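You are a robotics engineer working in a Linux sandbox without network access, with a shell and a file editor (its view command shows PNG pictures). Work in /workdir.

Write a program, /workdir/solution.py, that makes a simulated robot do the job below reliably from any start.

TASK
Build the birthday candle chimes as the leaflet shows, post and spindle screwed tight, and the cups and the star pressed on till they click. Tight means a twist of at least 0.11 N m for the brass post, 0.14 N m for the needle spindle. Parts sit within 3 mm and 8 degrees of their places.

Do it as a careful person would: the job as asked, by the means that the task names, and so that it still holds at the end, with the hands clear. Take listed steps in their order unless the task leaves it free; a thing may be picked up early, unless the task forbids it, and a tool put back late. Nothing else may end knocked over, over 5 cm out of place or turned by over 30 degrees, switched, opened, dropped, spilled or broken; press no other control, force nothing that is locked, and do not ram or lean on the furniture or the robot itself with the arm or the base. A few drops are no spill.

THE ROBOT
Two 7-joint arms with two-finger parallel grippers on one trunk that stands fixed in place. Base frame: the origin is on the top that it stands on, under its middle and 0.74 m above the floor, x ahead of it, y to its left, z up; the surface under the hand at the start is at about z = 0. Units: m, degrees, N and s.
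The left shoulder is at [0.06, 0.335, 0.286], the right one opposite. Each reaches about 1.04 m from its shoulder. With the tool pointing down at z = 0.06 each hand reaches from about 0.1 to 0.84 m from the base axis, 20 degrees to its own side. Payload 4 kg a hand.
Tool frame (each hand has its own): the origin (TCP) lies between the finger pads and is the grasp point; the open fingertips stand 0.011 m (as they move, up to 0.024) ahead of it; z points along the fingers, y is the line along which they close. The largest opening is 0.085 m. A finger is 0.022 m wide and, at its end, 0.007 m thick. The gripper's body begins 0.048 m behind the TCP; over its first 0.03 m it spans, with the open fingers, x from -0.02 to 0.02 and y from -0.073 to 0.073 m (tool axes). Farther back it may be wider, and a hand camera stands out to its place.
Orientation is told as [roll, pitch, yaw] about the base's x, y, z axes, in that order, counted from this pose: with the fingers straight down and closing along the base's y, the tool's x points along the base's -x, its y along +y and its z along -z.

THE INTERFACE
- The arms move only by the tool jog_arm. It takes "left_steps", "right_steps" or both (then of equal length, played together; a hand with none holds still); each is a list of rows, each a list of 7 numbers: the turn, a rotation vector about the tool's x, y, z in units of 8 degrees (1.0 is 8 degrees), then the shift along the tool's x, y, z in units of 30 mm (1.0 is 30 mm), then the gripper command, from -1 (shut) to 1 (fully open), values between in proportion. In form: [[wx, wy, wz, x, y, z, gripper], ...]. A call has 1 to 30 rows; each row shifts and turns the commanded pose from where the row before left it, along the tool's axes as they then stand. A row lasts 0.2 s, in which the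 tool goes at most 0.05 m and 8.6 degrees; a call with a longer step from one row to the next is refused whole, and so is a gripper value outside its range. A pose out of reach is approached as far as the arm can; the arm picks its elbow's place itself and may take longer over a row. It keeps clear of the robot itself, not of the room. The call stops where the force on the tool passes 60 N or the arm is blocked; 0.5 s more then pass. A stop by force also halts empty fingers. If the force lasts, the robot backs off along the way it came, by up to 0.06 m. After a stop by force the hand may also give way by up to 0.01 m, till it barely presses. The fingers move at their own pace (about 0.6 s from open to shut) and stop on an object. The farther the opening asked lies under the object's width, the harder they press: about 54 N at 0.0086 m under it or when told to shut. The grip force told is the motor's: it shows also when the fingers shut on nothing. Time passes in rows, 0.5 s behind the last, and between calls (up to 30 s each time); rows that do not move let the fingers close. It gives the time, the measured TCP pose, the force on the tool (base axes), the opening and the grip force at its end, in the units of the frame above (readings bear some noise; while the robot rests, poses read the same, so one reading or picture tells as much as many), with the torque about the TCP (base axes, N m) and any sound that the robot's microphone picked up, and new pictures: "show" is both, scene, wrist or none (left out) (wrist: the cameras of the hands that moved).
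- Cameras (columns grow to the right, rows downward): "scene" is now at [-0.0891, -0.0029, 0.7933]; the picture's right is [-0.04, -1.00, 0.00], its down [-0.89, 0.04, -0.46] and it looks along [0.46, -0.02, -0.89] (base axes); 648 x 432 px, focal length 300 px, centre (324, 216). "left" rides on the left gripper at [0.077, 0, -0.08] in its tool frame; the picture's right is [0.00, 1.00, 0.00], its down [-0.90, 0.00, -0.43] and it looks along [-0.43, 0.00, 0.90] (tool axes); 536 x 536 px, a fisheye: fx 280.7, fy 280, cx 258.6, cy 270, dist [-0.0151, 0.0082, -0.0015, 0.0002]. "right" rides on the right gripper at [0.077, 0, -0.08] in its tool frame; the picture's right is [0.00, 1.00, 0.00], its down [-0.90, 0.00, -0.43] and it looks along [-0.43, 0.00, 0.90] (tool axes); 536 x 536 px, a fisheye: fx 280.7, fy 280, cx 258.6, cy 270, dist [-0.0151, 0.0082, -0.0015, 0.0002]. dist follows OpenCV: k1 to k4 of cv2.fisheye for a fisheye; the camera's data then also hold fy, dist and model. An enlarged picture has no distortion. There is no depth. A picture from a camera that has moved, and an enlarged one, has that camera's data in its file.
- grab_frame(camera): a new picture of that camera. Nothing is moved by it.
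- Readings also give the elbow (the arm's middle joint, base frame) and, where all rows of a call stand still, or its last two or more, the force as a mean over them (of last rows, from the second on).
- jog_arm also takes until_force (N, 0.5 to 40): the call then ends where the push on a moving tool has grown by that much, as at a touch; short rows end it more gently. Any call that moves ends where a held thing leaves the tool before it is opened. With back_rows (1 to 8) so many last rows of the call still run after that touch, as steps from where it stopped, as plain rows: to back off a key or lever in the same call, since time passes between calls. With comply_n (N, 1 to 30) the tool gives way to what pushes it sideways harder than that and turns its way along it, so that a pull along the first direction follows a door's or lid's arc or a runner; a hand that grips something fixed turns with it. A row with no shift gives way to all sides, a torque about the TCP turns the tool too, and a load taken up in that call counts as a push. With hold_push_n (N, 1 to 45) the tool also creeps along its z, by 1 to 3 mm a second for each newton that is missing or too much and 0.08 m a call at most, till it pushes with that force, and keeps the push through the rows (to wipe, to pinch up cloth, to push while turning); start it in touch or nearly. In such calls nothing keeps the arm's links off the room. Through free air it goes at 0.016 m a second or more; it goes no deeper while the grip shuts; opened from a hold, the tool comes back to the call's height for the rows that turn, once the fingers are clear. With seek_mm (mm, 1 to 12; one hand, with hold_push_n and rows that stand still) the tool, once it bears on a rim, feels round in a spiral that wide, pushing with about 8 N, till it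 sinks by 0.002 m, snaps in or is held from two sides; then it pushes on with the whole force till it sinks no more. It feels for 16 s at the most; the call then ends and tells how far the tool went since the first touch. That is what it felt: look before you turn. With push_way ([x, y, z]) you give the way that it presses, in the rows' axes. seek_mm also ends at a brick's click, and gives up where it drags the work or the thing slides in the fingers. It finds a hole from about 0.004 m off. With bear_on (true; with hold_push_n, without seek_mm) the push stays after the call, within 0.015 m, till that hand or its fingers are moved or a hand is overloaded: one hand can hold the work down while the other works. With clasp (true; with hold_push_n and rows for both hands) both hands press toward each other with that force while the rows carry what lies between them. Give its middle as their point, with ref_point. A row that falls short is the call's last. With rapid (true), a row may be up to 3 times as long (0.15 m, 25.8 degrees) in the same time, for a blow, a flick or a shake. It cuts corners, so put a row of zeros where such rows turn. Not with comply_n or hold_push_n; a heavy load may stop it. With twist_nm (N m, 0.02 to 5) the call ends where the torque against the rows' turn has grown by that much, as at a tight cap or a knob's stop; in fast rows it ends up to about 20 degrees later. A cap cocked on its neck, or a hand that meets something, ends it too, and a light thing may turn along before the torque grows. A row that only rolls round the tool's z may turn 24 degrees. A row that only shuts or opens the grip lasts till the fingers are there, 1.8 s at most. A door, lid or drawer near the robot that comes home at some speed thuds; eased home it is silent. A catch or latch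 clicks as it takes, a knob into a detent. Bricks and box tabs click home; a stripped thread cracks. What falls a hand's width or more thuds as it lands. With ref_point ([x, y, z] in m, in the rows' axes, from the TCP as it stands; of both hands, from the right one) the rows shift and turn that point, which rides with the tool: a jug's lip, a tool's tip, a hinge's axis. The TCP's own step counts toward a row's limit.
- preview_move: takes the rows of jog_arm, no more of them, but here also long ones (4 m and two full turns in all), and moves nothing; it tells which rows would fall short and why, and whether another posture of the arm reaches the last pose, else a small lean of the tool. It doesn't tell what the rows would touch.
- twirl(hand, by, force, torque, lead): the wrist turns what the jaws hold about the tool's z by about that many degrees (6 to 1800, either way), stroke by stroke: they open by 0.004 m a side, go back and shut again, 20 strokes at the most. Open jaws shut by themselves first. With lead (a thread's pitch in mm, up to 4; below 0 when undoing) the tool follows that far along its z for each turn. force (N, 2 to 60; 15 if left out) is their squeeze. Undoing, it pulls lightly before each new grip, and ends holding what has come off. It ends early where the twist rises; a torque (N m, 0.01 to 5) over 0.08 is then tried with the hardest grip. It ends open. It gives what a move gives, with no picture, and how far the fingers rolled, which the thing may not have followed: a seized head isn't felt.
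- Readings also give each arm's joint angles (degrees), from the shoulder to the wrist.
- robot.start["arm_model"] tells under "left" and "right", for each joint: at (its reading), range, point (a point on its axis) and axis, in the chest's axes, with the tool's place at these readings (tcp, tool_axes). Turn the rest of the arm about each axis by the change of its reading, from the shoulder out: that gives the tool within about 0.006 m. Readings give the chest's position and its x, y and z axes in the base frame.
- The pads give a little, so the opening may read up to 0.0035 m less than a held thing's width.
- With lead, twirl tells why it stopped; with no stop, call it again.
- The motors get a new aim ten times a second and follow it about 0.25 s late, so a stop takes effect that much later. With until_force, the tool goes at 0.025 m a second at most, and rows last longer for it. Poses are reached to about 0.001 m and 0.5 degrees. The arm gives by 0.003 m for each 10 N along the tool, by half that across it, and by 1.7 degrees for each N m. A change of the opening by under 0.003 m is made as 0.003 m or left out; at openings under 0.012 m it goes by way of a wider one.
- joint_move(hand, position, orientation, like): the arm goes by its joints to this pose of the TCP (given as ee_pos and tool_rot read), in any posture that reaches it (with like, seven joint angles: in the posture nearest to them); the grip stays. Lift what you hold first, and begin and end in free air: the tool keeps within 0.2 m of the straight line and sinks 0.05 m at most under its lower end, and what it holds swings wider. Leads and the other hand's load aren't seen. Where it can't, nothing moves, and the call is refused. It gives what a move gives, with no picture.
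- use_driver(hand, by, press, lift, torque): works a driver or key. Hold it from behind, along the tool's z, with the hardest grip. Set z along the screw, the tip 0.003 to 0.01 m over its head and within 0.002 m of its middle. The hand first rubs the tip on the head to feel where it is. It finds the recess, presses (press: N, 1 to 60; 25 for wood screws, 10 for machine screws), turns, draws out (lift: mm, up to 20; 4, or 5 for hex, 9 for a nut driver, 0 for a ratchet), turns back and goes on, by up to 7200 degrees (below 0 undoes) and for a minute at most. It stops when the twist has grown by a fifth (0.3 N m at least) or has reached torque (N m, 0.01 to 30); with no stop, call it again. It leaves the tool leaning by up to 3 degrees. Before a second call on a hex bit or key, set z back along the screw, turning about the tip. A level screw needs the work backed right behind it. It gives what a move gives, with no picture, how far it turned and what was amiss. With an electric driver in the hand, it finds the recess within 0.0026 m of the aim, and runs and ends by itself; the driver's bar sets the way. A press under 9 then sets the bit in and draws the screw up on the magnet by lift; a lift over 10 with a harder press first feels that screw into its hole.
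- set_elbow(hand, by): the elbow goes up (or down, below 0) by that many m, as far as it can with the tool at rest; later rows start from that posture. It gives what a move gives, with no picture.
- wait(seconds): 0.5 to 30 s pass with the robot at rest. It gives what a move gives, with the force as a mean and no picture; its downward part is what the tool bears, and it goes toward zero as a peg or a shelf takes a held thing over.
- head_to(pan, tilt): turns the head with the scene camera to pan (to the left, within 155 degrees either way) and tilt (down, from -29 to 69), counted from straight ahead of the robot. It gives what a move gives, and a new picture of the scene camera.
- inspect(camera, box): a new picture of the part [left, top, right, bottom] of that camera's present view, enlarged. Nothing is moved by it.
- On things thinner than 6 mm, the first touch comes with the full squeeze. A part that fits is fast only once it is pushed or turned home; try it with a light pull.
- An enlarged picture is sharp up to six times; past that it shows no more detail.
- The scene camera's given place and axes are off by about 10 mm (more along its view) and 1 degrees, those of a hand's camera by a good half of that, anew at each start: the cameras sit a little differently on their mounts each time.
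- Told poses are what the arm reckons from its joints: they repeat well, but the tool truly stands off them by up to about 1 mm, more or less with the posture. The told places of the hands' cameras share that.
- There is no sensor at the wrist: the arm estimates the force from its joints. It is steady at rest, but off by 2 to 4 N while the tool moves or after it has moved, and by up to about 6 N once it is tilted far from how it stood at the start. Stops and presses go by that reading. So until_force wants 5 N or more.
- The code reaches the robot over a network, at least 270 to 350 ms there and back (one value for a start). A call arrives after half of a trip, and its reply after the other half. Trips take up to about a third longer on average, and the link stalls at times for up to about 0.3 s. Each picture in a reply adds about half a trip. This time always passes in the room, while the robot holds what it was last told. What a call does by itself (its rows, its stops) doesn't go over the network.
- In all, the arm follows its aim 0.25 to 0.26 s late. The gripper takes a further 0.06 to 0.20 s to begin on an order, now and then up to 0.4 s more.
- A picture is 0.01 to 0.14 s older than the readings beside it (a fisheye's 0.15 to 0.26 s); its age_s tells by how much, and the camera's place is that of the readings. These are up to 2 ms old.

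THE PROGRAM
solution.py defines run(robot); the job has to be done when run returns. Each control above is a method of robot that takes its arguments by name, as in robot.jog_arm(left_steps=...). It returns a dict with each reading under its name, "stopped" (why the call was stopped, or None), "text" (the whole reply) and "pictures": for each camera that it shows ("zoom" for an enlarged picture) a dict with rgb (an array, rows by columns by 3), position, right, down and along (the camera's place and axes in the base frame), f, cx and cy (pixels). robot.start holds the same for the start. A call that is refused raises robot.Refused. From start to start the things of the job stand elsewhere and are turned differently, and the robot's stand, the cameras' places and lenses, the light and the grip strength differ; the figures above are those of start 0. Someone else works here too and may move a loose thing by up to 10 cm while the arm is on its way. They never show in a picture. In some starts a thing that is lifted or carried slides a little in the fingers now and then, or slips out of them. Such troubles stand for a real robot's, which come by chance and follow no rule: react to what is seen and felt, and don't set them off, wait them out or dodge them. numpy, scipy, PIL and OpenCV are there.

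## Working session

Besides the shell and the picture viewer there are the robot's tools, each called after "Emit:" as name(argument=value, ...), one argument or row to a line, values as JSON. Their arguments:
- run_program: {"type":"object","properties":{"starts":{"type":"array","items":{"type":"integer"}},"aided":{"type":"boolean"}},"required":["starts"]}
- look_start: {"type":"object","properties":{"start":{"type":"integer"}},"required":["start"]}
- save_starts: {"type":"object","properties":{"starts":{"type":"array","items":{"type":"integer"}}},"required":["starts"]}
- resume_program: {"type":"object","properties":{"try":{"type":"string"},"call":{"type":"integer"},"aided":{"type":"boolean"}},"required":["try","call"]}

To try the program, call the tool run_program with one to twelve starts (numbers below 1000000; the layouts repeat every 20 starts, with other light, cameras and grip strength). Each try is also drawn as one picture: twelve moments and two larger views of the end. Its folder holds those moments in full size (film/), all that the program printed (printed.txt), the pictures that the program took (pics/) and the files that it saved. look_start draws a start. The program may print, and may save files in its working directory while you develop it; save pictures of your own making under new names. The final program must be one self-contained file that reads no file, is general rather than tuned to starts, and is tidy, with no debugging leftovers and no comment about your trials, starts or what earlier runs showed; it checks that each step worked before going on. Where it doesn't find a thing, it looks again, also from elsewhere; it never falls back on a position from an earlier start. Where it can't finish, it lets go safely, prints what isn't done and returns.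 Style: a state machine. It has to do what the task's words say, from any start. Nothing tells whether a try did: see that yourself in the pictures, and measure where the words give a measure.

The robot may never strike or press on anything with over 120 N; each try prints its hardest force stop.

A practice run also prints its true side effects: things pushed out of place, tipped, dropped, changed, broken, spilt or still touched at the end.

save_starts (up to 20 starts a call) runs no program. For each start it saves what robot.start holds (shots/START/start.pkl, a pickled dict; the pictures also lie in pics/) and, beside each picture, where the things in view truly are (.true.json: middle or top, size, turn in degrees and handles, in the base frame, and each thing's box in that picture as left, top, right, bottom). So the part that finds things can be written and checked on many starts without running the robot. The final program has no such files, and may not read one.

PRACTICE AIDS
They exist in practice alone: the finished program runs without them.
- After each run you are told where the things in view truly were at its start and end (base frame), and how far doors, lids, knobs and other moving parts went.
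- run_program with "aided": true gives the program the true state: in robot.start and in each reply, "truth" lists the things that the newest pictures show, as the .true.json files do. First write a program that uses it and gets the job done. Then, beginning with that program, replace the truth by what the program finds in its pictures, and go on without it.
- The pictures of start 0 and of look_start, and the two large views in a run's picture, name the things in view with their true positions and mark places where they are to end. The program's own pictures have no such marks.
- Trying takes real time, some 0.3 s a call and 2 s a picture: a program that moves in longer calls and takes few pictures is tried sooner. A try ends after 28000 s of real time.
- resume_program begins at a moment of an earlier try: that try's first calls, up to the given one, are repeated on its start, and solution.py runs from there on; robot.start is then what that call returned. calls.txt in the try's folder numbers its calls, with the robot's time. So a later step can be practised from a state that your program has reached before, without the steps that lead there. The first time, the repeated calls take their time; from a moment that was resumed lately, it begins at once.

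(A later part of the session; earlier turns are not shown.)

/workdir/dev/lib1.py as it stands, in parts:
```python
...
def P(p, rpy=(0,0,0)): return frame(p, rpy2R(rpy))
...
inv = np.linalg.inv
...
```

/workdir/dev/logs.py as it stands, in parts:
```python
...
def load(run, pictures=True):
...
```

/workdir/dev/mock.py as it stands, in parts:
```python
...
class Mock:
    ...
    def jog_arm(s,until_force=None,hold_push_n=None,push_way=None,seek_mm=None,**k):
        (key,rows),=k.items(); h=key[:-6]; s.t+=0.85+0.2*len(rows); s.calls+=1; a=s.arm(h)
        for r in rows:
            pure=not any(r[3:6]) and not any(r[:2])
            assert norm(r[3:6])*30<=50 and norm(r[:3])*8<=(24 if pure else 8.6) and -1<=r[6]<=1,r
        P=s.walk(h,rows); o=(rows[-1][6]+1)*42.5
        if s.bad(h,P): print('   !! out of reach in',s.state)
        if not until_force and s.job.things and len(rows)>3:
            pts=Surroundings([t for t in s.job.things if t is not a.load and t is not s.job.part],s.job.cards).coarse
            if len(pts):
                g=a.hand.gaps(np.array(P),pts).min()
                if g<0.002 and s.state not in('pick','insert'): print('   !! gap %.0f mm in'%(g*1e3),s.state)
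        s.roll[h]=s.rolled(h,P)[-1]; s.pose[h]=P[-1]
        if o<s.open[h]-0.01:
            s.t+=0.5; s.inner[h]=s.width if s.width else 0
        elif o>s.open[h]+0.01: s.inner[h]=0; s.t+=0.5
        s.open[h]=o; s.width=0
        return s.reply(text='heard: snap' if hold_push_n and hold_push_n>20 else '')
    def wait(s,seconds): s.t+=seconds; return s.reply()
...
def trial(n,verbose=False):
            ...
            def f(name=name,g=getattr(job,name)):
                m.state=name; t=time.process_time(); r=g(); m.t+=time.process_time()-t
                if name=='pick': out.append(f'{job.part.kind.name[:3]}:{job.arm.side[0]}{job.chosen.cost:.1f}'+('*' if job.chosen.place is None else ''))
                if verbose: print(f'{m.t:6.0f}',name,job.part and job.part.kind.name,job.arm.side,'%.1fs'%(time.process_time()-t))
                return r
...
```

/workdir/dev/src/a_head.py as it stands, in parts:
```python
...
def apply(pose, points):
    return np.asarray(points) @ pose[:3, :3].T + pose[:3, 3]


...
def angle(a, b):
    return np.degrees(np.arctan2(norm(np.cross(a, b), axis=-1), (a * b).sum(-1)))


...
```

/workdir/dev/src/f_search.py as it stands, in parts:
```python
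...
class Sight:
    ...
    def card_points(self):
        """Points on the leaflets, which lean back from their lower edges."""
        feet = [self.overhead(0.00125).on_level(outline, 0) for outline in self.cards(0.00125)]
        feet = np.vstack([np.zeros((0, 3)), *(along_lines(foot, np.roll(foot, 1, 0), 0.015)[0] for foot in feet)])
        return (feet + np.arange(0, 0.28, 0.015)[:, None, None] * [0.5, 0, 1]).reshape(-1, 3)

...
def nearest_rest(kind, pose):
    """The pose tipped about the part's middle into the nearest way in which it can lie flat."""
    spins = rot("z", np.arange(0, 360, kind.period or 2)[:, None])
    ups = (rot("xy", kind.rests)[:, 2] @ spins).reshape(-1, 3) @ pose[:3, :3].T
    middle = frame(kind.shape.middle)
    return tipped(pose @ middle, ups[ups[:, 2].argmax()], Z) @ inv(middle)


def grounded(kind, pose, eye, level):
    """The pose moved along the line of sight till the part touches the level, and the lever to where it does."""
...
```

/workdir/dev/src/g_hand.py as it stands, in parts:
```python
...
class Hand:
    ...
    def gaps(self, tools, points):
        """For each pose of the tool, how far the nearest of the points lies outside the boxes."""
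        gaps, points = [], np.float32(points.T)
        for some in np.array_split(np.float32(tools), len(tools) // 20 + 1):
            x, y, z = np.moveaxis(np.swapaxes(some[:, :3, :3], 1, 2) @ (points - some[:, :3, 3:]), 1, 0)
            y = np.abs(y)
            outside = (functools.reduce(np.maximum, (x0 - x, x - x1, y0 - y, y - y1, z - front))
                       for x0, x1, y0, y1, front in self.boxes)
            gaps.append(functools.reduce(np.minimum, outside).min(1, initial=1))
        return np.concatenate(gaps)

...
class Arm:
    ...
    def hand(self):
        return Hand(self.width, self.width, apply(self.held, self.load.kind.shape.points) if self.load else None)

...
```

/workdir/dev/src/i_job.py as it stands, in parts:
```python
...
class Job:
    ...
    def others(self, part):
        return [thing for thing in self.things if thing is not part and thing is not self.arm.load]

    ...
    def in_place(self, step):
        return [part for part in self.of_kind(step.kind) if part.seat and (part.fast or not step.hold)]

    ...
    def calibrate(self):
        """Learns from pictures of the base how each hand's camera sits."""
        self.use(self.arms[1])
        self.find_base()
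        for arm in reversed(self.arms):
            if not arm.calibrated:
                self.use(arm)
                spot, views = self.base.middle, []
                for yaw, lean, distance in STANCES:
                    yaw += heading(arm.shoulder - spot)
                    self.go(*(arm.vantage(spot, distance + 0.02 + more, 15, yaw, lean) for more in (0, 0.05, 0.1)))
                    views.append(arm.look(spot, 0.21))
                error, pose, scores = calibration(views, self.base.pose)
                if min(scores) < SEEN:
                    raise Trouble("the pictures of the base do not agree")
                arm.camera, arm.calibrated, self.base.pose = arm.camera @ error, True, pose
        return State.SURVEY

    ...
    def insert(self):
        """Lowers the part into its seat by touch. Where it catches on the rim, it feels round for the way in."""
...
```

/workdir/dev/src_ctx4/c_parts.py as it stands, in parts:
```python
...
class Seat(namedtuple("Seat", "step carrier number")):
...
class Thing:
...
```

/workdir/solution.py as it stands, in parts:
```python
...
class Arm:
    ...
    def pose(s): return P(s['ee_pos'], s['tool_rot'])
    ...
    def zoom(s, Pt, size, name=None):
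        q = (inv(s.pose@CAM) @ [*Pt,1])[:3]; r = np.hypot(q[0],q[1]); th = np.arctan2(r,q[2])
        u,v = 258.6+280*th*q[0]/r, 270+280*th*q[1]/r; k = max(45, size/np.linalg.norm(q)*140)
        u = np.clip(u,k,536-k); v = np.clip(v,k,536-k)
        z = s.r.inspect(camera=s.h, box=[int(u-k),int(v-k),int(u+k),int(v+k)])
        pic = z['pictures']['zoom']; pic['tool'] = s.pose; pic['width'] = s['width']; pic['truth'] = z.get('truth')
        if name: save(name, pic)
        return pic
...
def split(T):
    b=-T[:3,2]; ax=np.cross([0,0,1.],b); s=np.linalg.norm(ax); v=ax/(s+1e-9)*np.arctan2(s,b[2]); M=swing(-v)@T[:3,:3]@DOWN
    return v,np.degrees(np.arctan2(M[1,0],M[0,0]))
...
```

View /tmp/o.png

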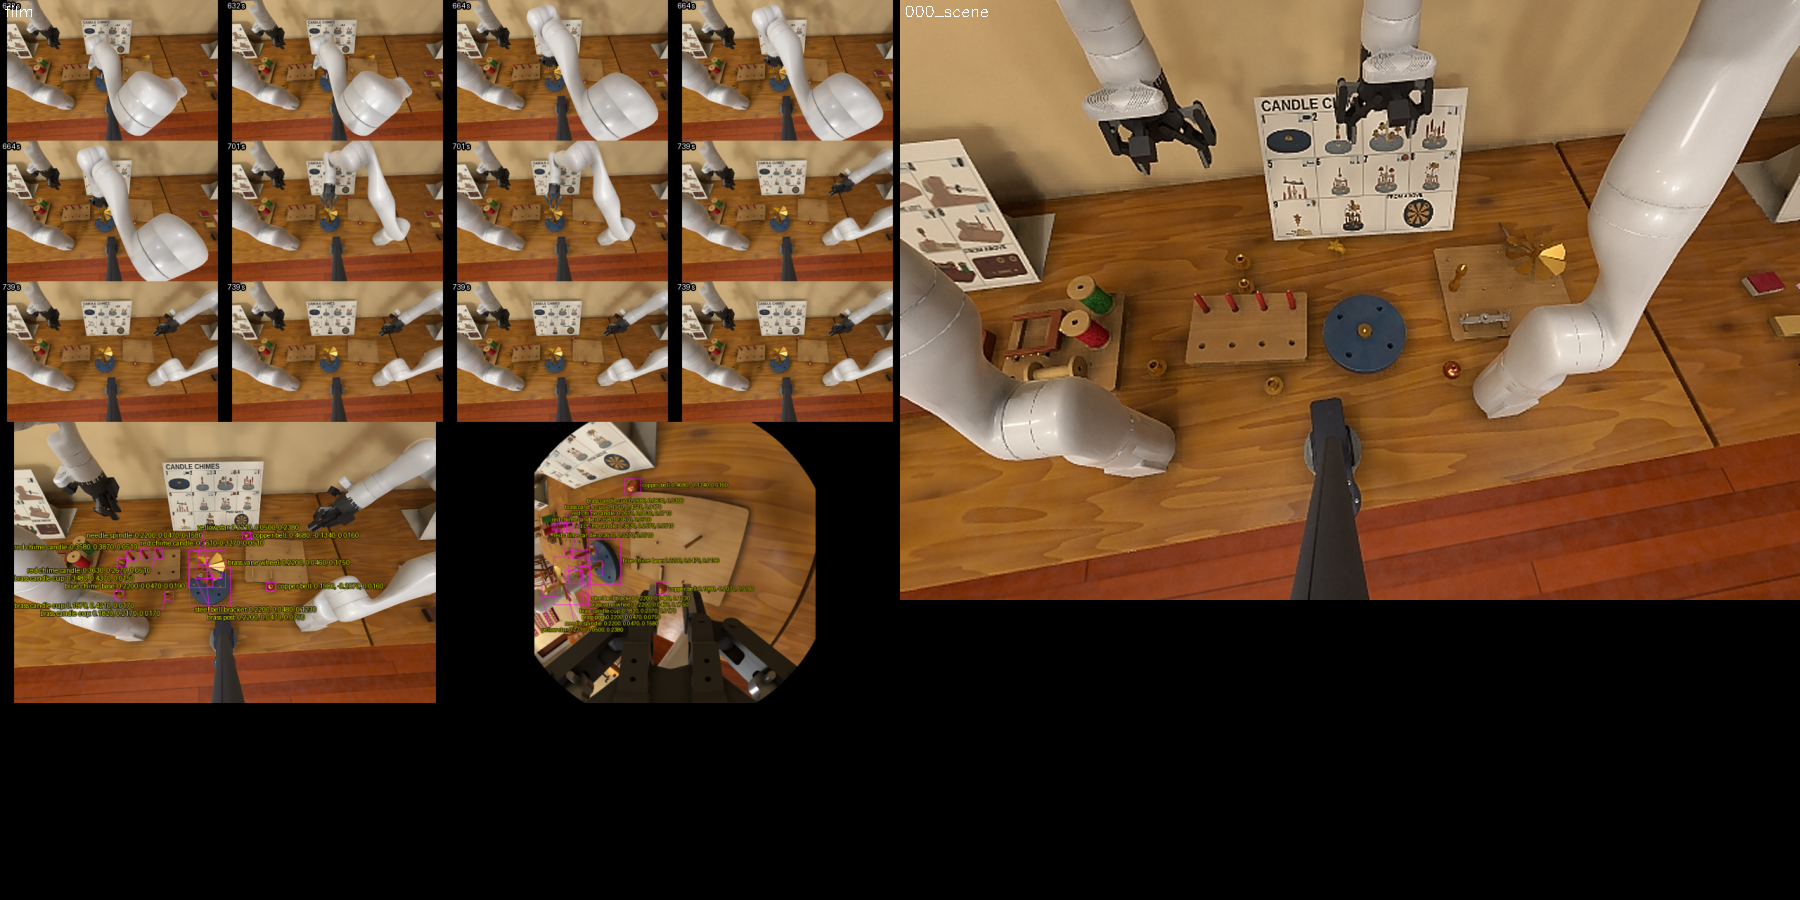

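```bash
cd /workdir; cat > /tmp/l.py <<'E'
import json,numpy as np
d=json.load(open('shots/2/pics/000_scene.json')); p=np.array(d['position']); R=np.c_[d['right'],d['down'],d['along']]
ray=lambda u,v:R@[(u-d['cx'])/d['f'],(v-d['cy'])/d['f'],1]
b=[p+r*(-p[2]/r[2]) for r in (ray(269.3,172.8),ray(398.1,165.6))]; w=np.linalg.norm(b[0]-b[1]); print(b,w)
r=ray(255.6,69.8),ray(408.2,63.4); s=w/np.linalg.norm(r[0]-r[1]); print([p+s*x for x in r])
E
python3 /tmp/l.py
```

```text
[array([0.47926607, 0.07551872, 0.        ]), array([ 0.43999565, -0.34377363,  0.        ])] 0.42112735286006847
[array([0.65165495, 0.05917704, 0.24383924]), array([ 0.59980697, -0.35867263,  0.25169341])]
```

```bash
cd /workdir; cat > /tmp/e.py <<'E'
import sys; sys.path.insert(0,'dev'); from ed import sub
sub('f_search.py','np.arange(0, 0.28, 0.015)[:, None, None] * [0.5, 0, 1]','np.arange(0, 0.26, 0.015)[:, None, None] * [0.6, 0, 1]')
sub('g_hand.py','''            gaps.append(functools.reduce(np.minimum, outside).min(1, initial=1))''','''            gaps.append(np.maximum(functools.reduce(np.minimum, outside), -0.37 - z).min(1, initial=1))''')
sub('dev/mock.py',"""                if name=='pick':""","""                if name=='set_down': job.part.pose=grounded(job.part.kind,nearest_rest(job.part.kind,job.part.pose),job.part.middle+Z,functools.partial(ground,job.others(job.part)))[0]
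                if name=='pick':""")
sub('dev/mock.py',"""print('   !! gap %.0f mm in'%(g*1e3),s.state)""","""
                    gs=a.hand.gaps(np.array(P),pts); w=P[gs.argmin()]; k=np.argmin([a.hand.gaps(w[None],q[None])[0] for q in pts]); print('   !! gap %.0f mm in'%(g*1e3),s.state,s.job.part and s.job.part.kind.name,'row',gs.argmin(),len(P),'pt',pts[k],'local',apply(inv(w),pts[k]),'lean %.0f'%angle(w[:3,2],-Z))""")
E
python3 /tmp/e.py; export OMP_NUM_THREADS=1; (python3 dev/mock.py 0 2 4 6 > /tmp/m1.txt 2>&1 &  python3 dev/mock.py 9 10 14 15 > /tmp/m2.txt 2>&1; wait); cat /tmp/m1.txt /tmp/m2.txt
```

```text
Traceback (most recent call last):
  File "/workdir/dev/mock.py", line 85, in <module>
    for n in a: trial(n,len(a)==1)
                ~~~~~^^^^^^^^^^^^^
  File "/workdir/dev/mock.py", line 59, in trial
    T=[Thing(K[k],p.copy()) for k,p in R[n][0]]; G=globals()
                                       ~^^^
KeyError: 0
   !! gap 0 mm in carry wheel row 0 23 pt [ 0.385 -0.294  0.078] local [ 0.061 -0.007  0.09 ] lean 7
9 pos:r0.0 cup:r0.3 cup:l2.0 cup:l3.6 cup:l1.0 can:l0.0 can:l0.3 can:l0.1 can:l0.5 bra:r2.0 spi:r1.9* spi:r4.4 bel:l1.7 bel:l1.5 whe:r0.4 sta:r5.2 robot 1113s calls 364 pics 148 real 61s
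   !! gap -3 mm in carry wheel row 0 23 pt [ 0.301 -0.416  0.078] local [-0.028  0.06   0.082] lean 7
10 pos:r0.7 cup:r0.4 cup:r1.2 cup:r0.6 cup:l4.3 can:l0.0 can:l0.2 can:l0.1 can:l0.5 bra:l1.6 spi:l1.7* spi:l3.8 bel:r1.9 bel:r1.7 whe:r0.3 sta:r7.1* sta:r6.0 robot 1079s calls 365 pics 151 real 65s
   !! gap 2 mm in carry wheel row 0 15 pt [ 0.402 -0.283  0.092] local [-0.001  0.003  0.091] lean 0
14 pos:r0.0 cup:r0.1 cup:r0.1 cup:l4.1 cup:l0.4 can:l0.0 can:l0.1 can:l0.1 can:l0.1 bra:l1.9 spi:r4.5 bel:l2.0 bel:l1.7 whe:r0.3 sta:r0.7* sta:l0.9* sta:l5.0 robot 1115s calls 372 pics 151 real 59s
   !! gap -20 mm in carry wheel row 0 23 pt [ 0.391 -0.316  0.092] local [ 0.042 -0.038  0.069] lean 7
   unwind in plan
plan: there is no way to grasp the star
   unwind in plan
plan: there is no way to grasp the star
   unwind in plan
plan: there is no way to grasp the star
   unwind in plan
plan: there is no way to grasp the star
   unwind in plan
plan: there is no way to grasp the star
   unwind in plan
plan: there is no way to grasp the star
Not done: star, 1 of 1.
15 pos:r0.0 cup:r0.2 cup:l1.0 cup:r2.6 cup:l0.4 can:l0.0 can:l0.1 can:l0.1 can:l0.1 bra:r2.4 spi:r4.1 bel:r2.0 bel:l1.5 whe:r0.4 robot 1000s calls 335 pics 146 real 46s
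```

```bash
cd /workdir; cat > dev/harness.py <<'E'


# ---- development harness ----
import pickle as _pickle, time as _time, base64 as _b64, zlib as _zlib, traceback as _tb
_KINDS = {k.name: k for k in (BASE, BRACKET, WHEEL, POST, CANDLE, BELL, CUP, SPINDLE, STAR, BOARD, RACK)}
class _Stop(BaseException): pass
class Recorder:
    def __init__(self, robot):
        self._robot, self.start, self.Refused = robot, robot.start, robot.Refused
        self._file = open('log.pkl', 'wb'); self.time, self.calls = robot.start.get('time', 0), 0; self._note('start', {}, robot.start)
    def _note(self, name, args, reply):
        slim = dict(reply)
        if slim.get('pictures'):
            slim['pictures'] = {k: {a: b for a, b in p.items() if a != 'rgb'} for k, p in slim['pictures'].items()}
        _pickle.dump((name, args, slim, _time.time(), _time.process_time()), self._file); self._file.flush()
    def __getattr__(self, name):
        def call(**args):
            self.calls += 1
            try:
                reply = getattr(self._robot, name)(**args)
            except self.Refused as refusal:
                self._note(name, args, {'refused': str(refusal)}); raise
            self.time = reply.get('time', self.time)
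            self._note(name, args, reply)
            return reply
        return call
def _snap(job):
    ix = lambda t: job.things.index(t) if t in job.things else None
    seat = lambda s: s and (STEPS.index(s.step), ix(s.carrier), s.number)
    return dict(things=[(t.kind.name, t.pose.copy(), seat(t.seat), t.fast, t.setbacks) for t in job.things], part=ix(job.part), seat=seat(job.seat),
                arm=job.arms.index(job.arm), cards=np.float32(job.cards) if len(job.cards) != getattr(job, '_n', -1) else None, surveys=job.surveys,
                chosen=job.chosen and (job.chosen.cost, tuple(job.chosen.grip), job.chosen.grasp, job.chosen.place), lay=job.lay,
                arms=[dict(camera=a.camera, opening=a.opening, held=a.held, load=ix(a.load), calibrated=a.calibrated, pose=a.pose) for a in job.arms])
def _restore(job, s):
    job.things = [Thing(_KINDS[k], p, None, f, n) for k, p, _, f, n in s['things']]
    seat = lambda q: q and Seat(STEPS[q[0]], job.things[q[1]], q[2])
    for t, q in zip(job.things, s['things']): t.seat = seat(q[2])
    get = lambda i: None if i is None else job.things[i]
    job.base, job.part, job.seat, job.arm, job.cards, job.surveys, job.lay = job.things[0], get(s['part']), seat(s['seat']), job.arms[s['arm']], s['cards'], s['surveys'], s['lay']
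    if s['chosen']: job.chosen = Plan(s['chosen'][0], job.arm, Grip(*s['chosen'][1]), *s['chosen'][2:])
    for a, q in zip(job.arms, s['arms']): a.camera, a.opening, a.held, a.load, a.calibrated = q['camera'], q['opening'], q['held'], get(q['load']), q['calibrated']
def run(robot):
    resume = _RESUME and _pickle.loads(_zlib.decompress(_b64.b64decode(_RESUME)))
    if resume:
        robot.start = dict(robot.wait(seconds=0.5)); robot.start['pictures'] = {h: robot.grab_frame(camera=h)['pictures'][h] for h in ('left', 'right')}
    rec = Recorder(robot); job = Job(rec); trace = open('trace.txt', 'w'); G = globals(); fit0, look0 = fit, Arm.look; scores = []; count = [0]
    names = {k.shape: n for n, k in _KINDS.items()}
    def fit1(shape, expected, prior, views, others=(), reach=4 * MM):
        found = fit0(shape, expected, prior, views, others, reach)
        scores.append((names[shape], expected, found.pose, found.score, [getattr(v, 'number', None) for v in views]))
        return found
    def look1(arm, spot, span):
        view = look0(arm, spot, span); view.number = rec.calls
        rec._note('#view', {}, dict(number=view.number, pose=view.pose, focal=view.focal, centre=view.centre, tool=arm.pose, width=arm.width)); return view
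    G['fit'], Arm.look = fit1, look1
    for st in State:
        name = st.name.lower()
        if hasattr(job, name):
            def f(name=name, g=getattr(job, name)):
                t0, c0, p0, result = rec.time, rec.calls, _time.process_time(), None; scores.clear()
                if name != 'finish' and (count[0] >= _TROUBLES or rec.time > _UNTIL): raise _Stop
                try:
                    result = g(); return result
                except (Trouble, rec.Refused) as e:
                    count[0] += 1; result = f'TROUBLE {e}'; raise
                finally:
                    rec._note('#state', {}, dict(name=name, result=str(result), snap=_snap(job), fits=list(scores), calls=(c0, rec.calls))); job._n = len(job.cards)
                    shown = ' '.join(f'{s[0][:3]}{s[3]:.2f}' for s in scores[-7:])
                    cost = f'cost {job.chosen.cost:.1f}{"*" * (job.chosen.place is None)}' if name == 'plan' and job.chosen else ''
                    print(f'{t0:5.0f} #{c0:<4d}{job.arm.side[0]} {name:9s}{job.part.kind.name if job.part else "":8s} cpu{_time.process_time() - p0:4.1f} {cost}{shown} -> {str(result).replace("State.", "")}', file=trace, flush=True)
            setattr(job, name, f)
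    if resume:
        _restore(job, resume[0]); first, real = resume[1], job.calibrate
        def begin():
            job.calibrate = real; return State[first]
        job.calibrate = begin
    try: job.run()
    except _Stop: print('dev stop')
    except Exception: print(_tb.format_exc()[-700:])
    print(f'end {rec.time:.0f}s', ' '.join(f'{s.kind.name[:3]}{len(job.in_place(s))}' for s in STEPS))
E
cat > dev/build.py <<'E'
"""build.py [dev TROUBLES UNTIL [RUN STATE_INDEX]]"""
import sys,glob,pickle,zlib,base64; sys.path.insert(0,'/workdir/dev')
src=''.join(open(f).read() for f in sorted(glob.glob('/workdir/dev/src/*.py')))
a=sys.argv[1:]
if a:
    resume=None
    if len(a)>3:
        from logs import load
        S=[r[2] for r in load(glob.glob(f'/workdir/runs/{a[3]}*')[0],False) if r[0]=='#state']
        k=max(i for i,s in enumerate(S) if s['calls'][1]<=int(a[4])); snap=S[k]['snap']; snap['cards']=[s['snap']['cards'] for s in S[:k+1] if s['snap']['cards'] is not None][-1]
        nxt=a[5] if len(a)>5 else S[k]['result'].split('.')[1] if S[k]['result'].startswith('State') else 'RECOVER'
        resume=base64.b64encode(zlib.compress(pickle.dumps((snap,nxt)))).decode(); print('resume after',S[k]['name'],S[k]['calls'],'->',nxt)
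    src+=open('/workdir/dev/harness.py').read()+f'_TROUBLES, _UNTIL, _RESUME = {a[1]}, {a[2]}, {resume!r}\n'
open('/workdir/solution.py','w').write(src); compile(src,'solution.py','exec'); print(len(src.splitlines()),'lines')
E
cp solution.py dev/old_solution.py; python3 dev/build.py dev 5 1300; cat layouts.txt | head -30
```

```text
1789 lines
--- 0 [0.5162, 0.5178, 0.2753] [0.3737, -0.0436, 0.3275] [-2.3, 62.3] [-0.0891 -0.0029  0.7933] 300.5 280.7 280.7 [-0.0001, -0.0001, 0.2856]
   blue chime base [0.216, 0.05, 0.019] [0.17, 0.17, 0.038] 171.0 0 {}
   brass candle cup [0.182, 0.217, 0.017] [0.036, 0.036, 0.033] 95.0 0 {}
   brass candle cup [0.197, 0.421, 0.017] [0.036, 0.036, 0.033] 106.0 0 {}
   brass candle cup [0.348, 0.437, 0.015] [0.036, 0.036, 0.033] -27.0 41 {}
   brass candle cup [0.441, 0.328, 0.017] [0.036, 0.036, 0.033] -118.0 0 {}
   brass post [0.346, -0.143, 0.061] [0.022, 0.022, 0.097] -97.0 0 {}
   brass vane wheel [0.416, -0.301, 0.053] [0.128, 0.128, 0.094] -91.0 7 {}
   copper bell [0.199, -0.207, 0.016] [0.036, 0.036, 0.02] 64.0 21 {}
   copper bell [0.468, -0.134, 0.016] [0.036, 0.036, 0.02] 99.0 23 {}
   needle spindle [0.234, -0.419, 0.008] [0.022, 0.022, 0.088] 11.0 97 {}
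   candle [0.358, 0.387, 0.051] 0   candle [0.361, 0.327, 0.051] 0   candle [0.363, 0.267, 0.051] 0   candle [0.365, 0.207, 0.051] 0   steel bell bracket [0.256, -0.177, 0.039] [0.104, 0.022, 0.034] -97.0 0 {}
   yellow star [0.313, -0.151, 0.018] [0.038, 0.014, 0.048] 92.0 97 {}
--- 1 [0.5349, 0.0954, 0.2666] [0.4702, -0.2716, 0.3429] [-17.1, 57.6] [-0.086  -0.0228  0.7995] 279.1 280.7 280.7 [-0.0001, 0.0001, 0.2858]
   blue chime base [0.384, -0.153, 0.019] [0.17, 0.17, 0.038] -97.0 0 {}
   brass candle cup [0.14, 0.068, 0.015] [0.036, 0.036, 0.033] -120.0 42 {}
   brass candle cup [0.235, -0.046, 0.017] [0.036, 0.036, 0.033] -103.0 0 {}
   brass candle cup [0.375, 0.229, 0.017] [0.036, 0.036, 0.033] 147.0 0 {}
   brass candle cup [0.478, 0.099, 0.017] [0.036, 0.036, 0.033] -126.0 0 {}
   brass post [0.336, -0.31, 0.061] [0.022, 0.022, 0.097] -91.0 0 {}
   brass vane wheel [0.365, -0.531, 0.053] [0.128, 0.128, 0.094] -17.0 7 {}
   copper bell [0.25, -0.198, 0.01] [0.036, 0.036, 0.02] -64.0 0 {}
   copper bell [0.413, -0.422, 0.022] [0.036, 0.036, 0.02] 28.0 0 {}
   needle spindle [0.185, -0.224, 0.008] [0.022, 0.022, 0.088] -82.0 97 {}
   candle [0.262, 0.023, 0.051] 0   candle [0.281, 0.08, 0.051] 0   candle [0.3, 0.137, 0.051] 0   candle [0.318, 0.194, 0.051] 0   steel bell bracket [0.25, -0.353, 0.039] [0.104, 0.022, 0.034] -91.0 0 {}
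   yellow star [0.209, -0.277, 0.006] [0.038, 0.014, 0.048] -60.0 97 {}
--- 2 [0.4231, 0.1801, 0.3212] [0.4351, -0.1484, 0.3253] [-9.2, 63.6] [-0.0917 -0.0111  0.7918] 294.6 280.7 280.7 [-0.0001, -0.0, 0.2859]
   blue chime base [0.219, -0.095, 0.019] [0.17, 0.17, 0.038] -86.0 0 {}
   brass candle cup [0.137, 0.097, 0.017] [0.036, 0.036, 0.033] 0.0 0 {}
   brass candle cup [0.208, 0.321, 0.017] [0.036, 0.036, 0.033] -61.0 0 {}
```

Emit:
run_program(
  starts=[0,1,3,5,6,7,8,11],
  aided=true,
)

```text
start 0: the program ran to its end; ended at 1309 s after 666 calls; force stops 0; side effects: none; picture: runs/020_start0/film.png
truly, at the start (base frame, m): blue chime base middle [0.216, 0.05, 0.019], turned 171.0 degrees; red chime candle middle [0.358, 0.387, 0.051], turned -88.0 degrees; red chime candle middle [0.361, 0.327, 0.051], turned -88.0 degrees; red chime candle middle [0.363, 0.267, 0.051], turned -88.0 degrees; red chime candle middle [0.365, 0.207, 0.051], turned -88.0 degrees; steel bell bracket middle [0.256, -0.177, 0.039], turned -97.0 degrees; copper bell middle [0.468, -0.134, 0.016], turned 99.0 degrees; copper bell middle [0.199, -0.207, 0.016], turned 64.0 degrees; brass vane wheel middle [0.416, -0.301, 0.053], turned -91.0 degrees; brass candle cup middle [0.197, 0.421, 0.017], turned 106.0 degrees; brass candle cup middle [0.348, 0.437, 0.015], turned -27.0 degrees; brass candle cup middle [0.182, 0.217, 0.017], turned 95.0 degrees; brass candle cup middle [0.441, 0.328, 0.017], turned -118.0 degrees; brass post middle [0.346, -0.143, 0.061], turned -97.0 degrees; needle spindle middle [0.234, -0.419, 0.008], turned 11.0 degrees; yellow star middle [0.313, -0.151, 0.018], turned 92.0 degrees
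truly, at the end (base frame, m): blue chime base middle [0.216, 0.052, 0.019], turned 170.0 degrees; red chime candle middle [0.25, 0.002, 0.071], turned 172.0 degrees; red chime candle middle [0.167, 0.017, 0.071], turned -174.0 degrees; red chime candle middle [0.265, 0.086, 0.071], turned -143.0 degrees; red chime candle middle [0.181, 0.101, 0.071], turned -113.0 degrees; steel bell bracket middle [0.216, 0.052, 0.123], turned -101.0 degrees; copper bell middle [0.207, 0.008, 0.124], turned -152.0 degrees; copper bell middle [0.224, 0.095, 0.124], turned 128.0 degrees; brass vane wheel middle [0.216, 0.052, 0.175], turned -2.0 degrees; brass candle cup middle [0.166, 0.017, 0.03], turned 36.0 degrees; brass candle cup middle [0.265, 0.086, 0.03], turned -2.0 degrees; brass candle cup middle [0.25, 0.002, 0.03], turned 86.0 degrees; brass candle cup middle [0.181, 0.101, 0.03], turned -97.0 degrees; brass post middle [0.216, 0.052, 0.075], turned -62.0 degrees; needle spindle middle [0.216, 0.052, 0.158], turned 29.0 degrees; yellow star middle [0.216, 0.051, 0.238], turned -136.0 degrees
press: the right hand did not get there: it fell short
press: the left hand did not get there: it fell short
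press: the left hand did not get there: it fell short
press: the right hand did not get there: it fell short
press: the right hand did not get there: it fell short
dev stop
end 1308s pos1 cup4 can4 bra1 spi1 bel2 whe1 sta1

start 1: the program ran to its end; ended at 1308 s after 723 calls; force stops 0; side effects: ch star is still touched; picture: runs/020_start1/film.png
truly, at the start (base frame, m): blue chime base middle [0.384, -0.153, 0.019], turned -97.0 degrees; red chime candle middle [0.318, 0.194, 0.051], turned -108.0 degrees; red chime candle middle [0.3, 0.137, 0.051], turned -108.0 degrees; red chime candle middle [0.281, 0.08, 0.051], turned -108.0 degrees; red chime candle middle [0.262, 0.023, 0.051], turned -108.0 degrees; steel bell bracket middle [0.25, -0.353, 0.039], turned -91.0 degrees; copper bell middle [0.25, -0.198, 0.01], turned -64.0 degrees; copper bell middle [0.413, -0.422, 0.022], turned 28.0 degrees; brass vane wheel middle [0.365, -0.531, 0.053], turned -17.0 degrees; brass candle cup middle [0.478, 0.099, 0.017], turned -126.0 degrees; brass candle cup middle [0.14, 0.068, 0.015], turned -120.0 degrees; brass candle cup middle [0.235, -0.046, 0.017], turned -103.0 degrees; brass candle cup middle [0.375, 0.229, 0.017], turned 147.0 degrees; brass post middle [0.336, -0.31, 0.061], turned -91.0 degrees; needle spindle middle [0.185, -0.224, 0.008], turned -82.0 degrees; yellow star middle [0.209, -0.277, 0.006], turned -60.0 degrees
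truly, at the end (base frame, m): blue chime base middle [0.378, -0.15, 0.019], turned -102.0 degrees; red chime candle middle [0.328, -0.182, 0.071], turned -151.0 degrees; red chime candle middle [0.346, -0.099, 0.071], turned -134.0 degrees; red chime candle middle [0.411, -0.2, 0.071], turned -165.0 degrees; red chime candle middle [0.429, -0.117, 0.071], turned -135.0 degrees; steel bell bracket middle [0.379, -0.15, 0.123], turned -101.0 degrees; copper bell middle [0.37, -0.193, 0.124], turned -75.0 degrees; copper bell middle [0.387, -0.107, 0.124], turned 107.0 degrees; brass vane wheel middle [0.378, -0.149, 0.175], turned 79.0 degrees; brass candle cup middle [0.346, -0.099, 0.03], turned -110.0 degrees; brass candle cup middle [0.411, -0.2, 0.03], turned 149.0 degrees; brass candle cup middle [0.429, -0.117, 0.03], turned -81.0 degrees; brass candle cup middle [0.328, -0.182, 0.03], turned 121.0 degrees; brass post middle [0.378, -0.15, 0.075], turned -103.0 degrees; needle spindle middle [0.378, -0.15, 0.158], turned -11.0 degrees; yellow star middle [0.389, -0.427, 0.048], turned 155.0 degrees
press: the right hand did not get there: it fell short
press: the right hand did not get there: it fell short
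press: the right hand did not get there: it fell short
press: the right hand did not get there: it fell short
dev stop
end 1308s pos1 cup4 can4 bra1 spi1 bel2 whe1 sta0

start 3: the program ran to its end; ended at 354 s after 197 calls; force stops 1, the hardest at 60 N; side effects: none; picture: runs/020_start3/film.png
truly, at the start (base frame, m): blue chime base middle [0.211, 0.054, 0.019], turned 87.0 degrees; red chime candle middle [0.33, 0.4, 0.051], turned -112.0 degrees; red chime candle middle [0.308, 0.344, 0.051], turned -112.0 degrees; red chime candle middle [0.286, 0.288, 0.051], turned -112.0 degrees; red chime candle middle [0.264, 0.233, 0.051], turned -112.0 degrees; steel bell bracket middle [0.267, -0.176, 0.039], turned -98.0 degrees; copper bell middle [0.224, -0.334, 0.022], turned 9.0 degrees; copper bell middle [0.417, -0.176, 0.022], turned -155.0 degrees; brass vane wheel middle [0.44, -0.333, 0.053], turned 98.0 degrees; brass candle cup middle [0.45, 0.141, 0.017], turned 121.0 degrees; brass candle cup middle [0.161, 0.332, 0.015], turned -101.0 degrees; brass candle cup middle [0.43, 0.304, 0.017], turned 169.0 degrees; brass candle cup middle [0.428, 0.396, 0.017], turned 89.0 degrees; brass post middle [0.358, -0.143, 0.061], turned -98.0 degrees; needle spindle middle [0.383, 0.117, 0.008], turned 77.0 degrees; yellow star middle [0.157, -0.297, 0.006], turned 162.0 degrees
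truly, at the end (base frame, m): blue chime base middle [0.21, 0.053, 0.019], turned 87.0 degrees; red chime candle middle [0.33, 0.4, 0.051], turned -112.0 degrees; red chime candle middle [0.308, 0.344, 0.051], turned -112.0 degrees; red chime candle middle [0.286, 0.288, 0.051], turned -112.0 degrees; red chime candle middle [0.264, 0.233, 0.051], turned -112.0 degrees; steel bell bracket middle [0.267, -0.176, 0.039], turned -98.0 degrees; copper bell middle [0.224, -0.334, 0.022], turned 9.0 degrees; copper bell middle [0.417, -0.176, 0.022], turned -155.0 degrees; brass vane wheel middle [0.44, -0.333, 0.053], turned 98.0 degrees; brass candle cup middle [0.45, 0.141, 0.017], turned 121.0 degrees; brass candle cup middle [0.25, 0.008, 0.03], turned -105.0 degrees; brass candle cup middle [0.43, 0.304, 0.017], turned 169.0 degrees; brass candle cup middle [0.428, 0.396, 0.017], turned 89.0 degrees; brass post middle [0.21, 0.053, 0.075], turned -72.0 degrees; needle spindle middle [0.383, 0.117, 0.008], turned 77.0 degrees; yellow star middle [0.157, -0.297, 0.006], turned 162.0 degrees
press: the right hand did not get there: stopped in row 4 (right hand): the force on the tool passed its limit at 60 N (the readings are from after the stop); the commanded pose is now the measured one
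press: the right hand did not get there: stopped in row 2 (right hand): the arm was blocked (hand on something outside); the commanded pose is now the measured one
press: the right hand did not get there: stopped in row 2 (right hand): the arm was blocked (hand on something outside); the commanded pose is now the measured one
press: the right hand did not get there: stopped in row 2 (right hand): the arm was blocked (hand on something outside); the commanded pose is now the measured one
press: the right hand did not get there: it fell short
dev stop
end 354s pos1 cup1 can0 bra0 spi0 bel0 whe0 sta0

start 5: the program ran to its end; ended at 1225 s after 684 calls; force stops 0; side effects: none; picture: runs/020_start5/film.png
truly, at the start (base frame, m): blue chime base middle [0.253, 0.047, 0.019], turned -178.0 degrees; red chime candle middle [0.315, 0.37, 0.051], turned -90.0 degrees; red chime candle middle [0.315, 0.31, 0.051], turned -90.0 degrees; red chime candle middle [0.314, 0.25, 0.051], turned -90.0 degrees; red chime candle middle [0.314, 0.19, 0.051], turned -90.0 degrees; steel bell bracket middle [0.209, -0.15, 0.039], turned -90.0 degrees; copper bell middle [0.344, -0.133, 0.022], turned 177.0 degrees; copper bell middle [0.287, -0.386, 0.01], turned 158.0 degrees; brass vane wheel middle [0.39, -0.309, 0.053], turned 12.0 degrees; brass candle cup middle [0.419, 0.294, 0.017], turned -105.0 degrees; brass candle cup middle [0.408, 0.372, 0.017], turned -105.0 degrees; brass candle cup middle [0.154, 0.245, 0.017], turned -159.0 degrees; brass candle cup middle [0.18, 0.478, 0.017], turned 45.0 degrees; brass post middle [0.294, -0.105, 0.061], turned -90.0 degrees; needle spindle middle [0.138, -0.107, 0.008], turned -123.0 degrees;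 yellow star middle [0.19, -0.318, 0.018], turned 149.0 degrees
truly, at the end (base frame, m): blue chime base middle [0.253, 0.049, 0.019], turned -178.0 degrees; red chime candle middle [0.296, 0.007, 0.071], turned -149.0 degrees; red chime candle middle [0.21, 0.089, 0.071], turned -134.0 degrees; red chime candle middle [0.294, 0.092, 0.071], turned -119.0 degrees; red chime candle middle [0.212, 0.005, 0.071], turned -134.0 degrees; steel bell bracket middle [0.253, 0.048, 0.123], turned -88.0 degrees; copper bell middle [0.251, 0.093, 0.124], turned -168.0 degrees; copper bell middle [0.254, 0.004, 0.124], turned 114.0 degrees; brass vane wheel middle [0.253, 0.049, 0.175], turned 23.0 degrees; brass candle cup middle [0.209, 0.09, 0.03], turned -163.0 degrees; brass candle cup middle [0.294, 0.092, 0.03], turned -177.0 degrees; brass candle cup middle [0.297, 0.008, 0.03], turned -142.0 degrees; brass candle cup middle [0.212, 0.005, 0.03], turned 78.0 degrees; brass post middle [0.253, 0.049, 0.075], turned -88.0 degrees; needle spindle middle [0.253, 0.049, 0.158], turned 28.0 degrees; yellow star middle [0.254, 0.048, 0.238], turned 112.0 degrees
press: the right hand did not get there: it fell short
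press: the right hand did not get there: it fell short
press: the left hand did not get there: it fell short
press: the left hand did not get there: it fell short
inspect: the candle does not sit in its place
dev stop
end 1225s pos1 cup4 can3 bra1 spi1 bel2 whe1 sta1

start 6: the program ran to its end; ended at 810 s after 443 calls; force stops 0; side effects: none; picture: runs/020_start6/film.png
truly, at the start (base frame, m): blue chime base middle [0.358, -0.059, 0.019], turned -14.0 degrees; red chime candle middle [0.36, 0.279, 0.051], turned -89.0 degrees; red chime candle middle [0.361, 0.219, 0.051], turned -89.0 degrees; red chime candle middle [0.363, 0.159, 0.051], turned -89.0 degrees; red chime candle middle [0.364, 0.099, 0.051], turned -89.0 degrees; steel bell bracket middle [0.247, -0.25, 0.039], turned -90.0 degrees; copper bell middle [0.174, -0.321, 0.01], turned 173.0 degrees; copper bell middle [0.404, -0.252, 0.022], turned 160.0 degrees; brass vane wheel middle [0.181, -0.43, 0.053], turned 94.0 degrees; brass candle cup middle [0.225, 0.326, 0.017], turned -155.0 degrees; brass candle cup middle [0.214, 0.257, 0.017], turned 90.0 degrees; brass candle cup middle [0.295, 0.35, 0.017], turned 9.0 degrees; brass candle cup middle [0.419, 0.143, 0.017], turned -121.0 degrees; brass post middle [0.332, -0.204, 0.06], turned -90.0 degrees; needle spindle middle [0.336, -0.326, 0.02], turned -9.0 degrees; yellow star middle [0.206, -0.068, 0.006], turned 65.0 degrees
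truly, at the end (base frame, m): blue chime base middle [0.357, -0.059, 0.019], turned -15.0 degrees; red chime candle middle [0.328, -0.007, 0.071], turned -134.0 degrees; red chime candle middle [0.305, -0.089, 0.071], turned -104.0 degrees; red chime candle middle [0.387, -0.111, 0.071], turned -84.0 degrees; red chime candle middle [0.409, -0.029, 0.071], turned -109.0 degrees; steel bell bracket middle [0.356, -0.06, 0.123], turned -16.0 degrees; copper bell middle [0.174, -0.321, 0.01], turned 173.0 degrees; copper bell middle [0.404, -0.252, 0.022], turned 160.0 degrees; brass vane wheel middle [0.181, -0.43, 0.053], turned 94.0 degrees; brass candle cup middle [0.305, -0.089, 0.03], turned 100.0 degrees; brass candle cup middle [0.327, -0.007, 0.03], turned 75.0 degrees; brass candle cup middle [0.409, -0.03, 0.03], turned 55.0 degrees; brass candle cup middle [0.387, -0.112, 0.03], turned -150.0 degrees; brass post middle [0.357, -0.059, 0.075], turned -90.0 degrees; needle spindle middle [0.331, -0.328, 0.02], turned -138.0 degrees; yellow star middle [0.206, -0.068, 0.006], turned 65.0 degrees
press: the left hand did not get there: it fell short
press: the right hand did not get there: it fell short
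press: the right hand did not get there: it fell short
press: the right hand did not get there: it fell short
plan: there is no way to grasp the spindle
dev stop
end 810s pos1 cup4 can4 bra1 spi0 bel0 whe0 sta0

start 7: the program ran to its end; ended at 750 s after 434 calls; force stops 0; side effects: none; picture: runs/020_start7/film.png
truly, at the start (base frame, m): blue chime base middle [0.314, -0.05, 0.019], turned -90.0 degrees; red chime candle middle [0.353, 0.308, 0.051], turned -90.0 degrees; red chime candle middle [0.353, 0.248, 0.051], turned -90.0 degrees; red chime candle middle [0.353, 0.188, 0.051], turned -90.0 degrees; red chime candle middle [0.353, 0.128, 0.051], turned -90.0 degrees; steel bell bracket middle [0.295, -0.251, 0.039], turned -90.0 degrees; copper bell middle [0.179, -0.147, 0.01], turned 155.0 degrees; copper bell middle [0.178, -0.344, 0.01], turned 5.0 degrees; brass vane wheel middle [0.405, -0.425, 0.053], turned -76.0 degrees; brass candle cup middle [0.194, -0.016, 0.017], turned -71.0 degrees; brass candle cup middle [0.434, 0.252, 0.017], turned -131.0 degrees; brass candle cup middle [0.431, 0.317, 0.017], turned -42.0 degrees; brass candle cup middle [0.192, 0.298, 0.017], turned -154.0 degrees; brass post middle [0.38, -0.206, 0.061], turned -90.0 degrees; needle spindle middle [0.438, -0.006, 0.008], turned -3.0 degrees; yellow star middle [0.451, -0.273, 0.018], turned -165.0 degrees
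truly, at the end (base frame, m): blue chime base middle [0.312, -0.05, 0.019], turned -92.0 degrees; red chime candle middle [0.356, -0.01, 0.071], turned -151.0 degrees; red chime candle middle [0.271, -0.007, 0.071], turned -137.0 degrees; red chime candle middle [0.353, -0.095, 0.071], turned -122.0 degrees; red chime candle middle [0.268, -0.092, 0.071], turned -121.0 degrees; steel bell bracket middle [0.312, -0.05, 0.123], turned -92.0 degrees; copper bell middle [0.179, -0.147, 0.01], turned 155.0 degrees; copper bell middle [0.178, -0.344, 0.01], turned 5.0 degrees; brass vane wheel middle [0.405, -0.425, 0.053], turned -76.0 degrees; brass candle cup middle [0.356, -0.01, 0.03], turned -84.0 degrees; brass candle cup middle [0.271, -0.007, 0.03], turned -163.0 degrees; brass candle cup middle [0.353, -0.094, 0.03], turned -88.0 degrees; brass candle cup middle [0.268, -0.091, 0.03], turned -158.0 degrees; brass post middle [0.312, -0.05, 0.075], turned -92.0 degrees; needle spindle middle [0.438, -0.006, 0.008], turned -3.0 degrees; yellow star middle [0.451, -0.273, 0.018], turned -165.0 degrees
press: the right hand did not get there: it fell short
press: the left hand did not get there: it fell short
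press: the right hand did not get there: it fell short
press: the left hand did not get there: it fell short
plan: there is no way to grasp the spindle
dev stop
end 750s pos1 cup4 can4 bra1 spi0 bel0 whe0 sta0

start 8: the program ran to its end; ended at 539 s after 289 calls; force stops 0; side effects: none; picture: runs/020_start8/film.png
truly, at the start (base frame, m): blue chime base middle [0.258, 0.05, 0.019], turned 83.0 degrees; red chime candle middle [0.39, 0.424, 0.051], turned -94.0 degrees; red chime candle middle [0.386, 0.365, 0.051], turned -94.0 degrees; red chime candle middle [0.382, 0.305, 0.051], turned -94.0 degrees; red chime candle middle [0.378, 0.245, 0.051], turned -94.0 degrees; steel bell bracket middle [0.275, -0.171, 0.039], turned -87.0 degrees; copper bell middle [0.196, -0.193, 0.01], turned -118.0 degrees; copper bell middle [0.18, -0.093, 0.01], turned -175.0 degrees; brass vane wheel middle [0.37, -0.371, 0.053], turned 8.0 degrees; brass candle cup middle [0.439, 0.307, 0.015], turned -140.0 degrees; brass candle cup middle [0.205, 0.373, 0.017], turned -177.0 degrees; brass candle cup middle [0.178, 0.222, 0.017], turned -2.0 degrees; brass candle cup middle [0.431, 0.071, 0.017], turned -64.0 degrees; brass post middle [0.357, -0.122, 0.061], turned -87.0 degrees; needle spindle middle [0.171, -0.231, 0.008], turned 107.0 degrees; yellow star middle [0.439, -0.006, 0.006], turned -54.0 degrees
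truly, at the end (base frame, m): blue chime base middle [0.257, 0.049, 0.019], turned 82.0 degrees; red chime candle middle [0.39, 0.424, 0.051], turned -94.0 degrees; red chime candle middle [0.386, 0.365, 0.051], turned -94.0 degrees; red chime candle middle [0.382, 0.305, 0.051], turned -94.0 degrees; red chime candle middle [0.378, 0.245, 0.051], turned -94.0 degrees; steel bell bracket middle [0.275, -0.171, 0.039], turned -87.0 degrees; copper bell middle [0.196, -0.193, 0.01], turned -118.0 degrees; copper bell middle [0.18, -0.093, 0.01], turned -175.0 degrees; brass vane wheel middle [0.37, -0.371, 0.053], turned 8.0 degrees; brass candle cup middle [0.209, 0.013, 0.03], turned -86.0 degrees; brass candle cup middle [0.204, 0.374, 0.017], turned -175.0 degrees; brass candle cup middle [0.293, 0.002, 0.03], turned -8.0 degrees; brass candle cup middle [0.304, 0.085, 0.031], turned -26.0 degrees; brass post middle [0.257, 0.049, 0.075], turned -65.0 degrees; needle spindle middle [0.171, -0.231, 0.008], turned 107.0 degrees; yellow star middle [0.439, -0.006, 0.006], turned -54.0 degrees
pick: the cup has left the fingers
press: the right hand did not get there: it fell short
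press: the right hand did not get there: it fell short
press: the fingers closed to 10 mm instead of 20 mm
press: the fingers closed to 10 mm instead of 20 mm
dev stop
end 539s pos1 cup2 can0 bra0 spi0 bel0 whe0 sta0

start 11: the program ran to its end; ended at 110 s after 96 calls; force stops 0; side effects: none; picture: runs/020_start11/film.png
truly, at the start (base frame, m): blue chime base middle [0.286, -0.03, 0.019], turned -177.0 degrees; red chime candle middle [0.359, 0.29, 0.051], turned -90.0 degrees; red chime candle middle [0.359, 0.23, 0.051], turned -90.0 degrees; red chime candle middle [0.359, 0.17, 0.051], turned -90.0 degrees; red chime candle middle [0.359, 0.11, 0.051], turned -90.0 degrees; steel bell bracket middle [0.269, -0.274, 0.039], turned -86.0 degrees; copper bell middle [0.189, -0.315, 0.01], turned -25.0 degrees; copper bell middle [0.166, -0.398, 0.01], turned 127.0 degrees; brass vane wheel middle [0.457, -0.375, 0.053], turned 154.0 degrees; brass candle cup middle [0.443, 0.293, 0.017], turned 43.0 degrees; brass candle cup middle [0.186, 0.199, 0.017], turned 162.0 degrees; brass candle cup middle [0.207, 0.124, 0.017], turned 14.0 degrees; brass candle cup middle [0.256, 0.34, 0.015], turned 133.0 degrees; brass post middle [0.35, -0.223, 0.061], turned -86.0 degrees; needle spindle middle [0.175, -0.237, 0.008], turned -4.0 degrees; yellow star middle [0.473, 0.024, 0.006], turned 117.0 degrees
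truly, at the end (base frame, m): blue chime base middle [0.286, -0.03, 0.019], turned -177.0 degrees; red chime candle middle [0.359, 0.29, 0.051], turned -90.0 degrees; red chime candle middle [0.359, 0.23, 0.051], turned -90.0 degrees; red chime candle middle [0.359, 0.17, 0.051], turned -90.0 degrees; red chime candle middle [0.359, 0.11, 0.051], turned -90.0 degrees; steel bell bracket middle [0.269, -0.274, 0.039], turned -86.0 degrees; copper bell middle [0.189, -0.315, 0.01], turned -25.0 degrees; copper bell middle [0.166, -0.398, 0.01], turned 127.0 degrees; brass vane wheel middle [0.457, -0.375, 0.053], turned 154.0 degrees; brass candle cup middle [0.443, 0.293, 0.017], turned 43.0 degrees; brass candle cup middle [0.186, 0.199, 0.017], turned 162.0 degrees; brass candle cup middle [0.207, 0.124, 0.017], turned 14.0 degrees; brass candle cup middle [0.256, 0.34, 0.015], turned 133.0 degrees; brass post middle [0.35, -0.223, 0.061], turned -86.0 degrees; needle spindle middle [0.175, -0.237, 0.008], turned -4.0 degrees; yellow star middle [0.473, 0.024, 0.006], turned 117.0 degrees
calibrate: the base is not to be seen
calibrate: the base is not to be seen
calibrate: the base is not to be seen
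calibrate: the base is not to be seen
calibrate: the base is not to be seen
dev stop
end 108s pos0 cup0 can0 bra0 spi0 bel0 whe0 sta0
```

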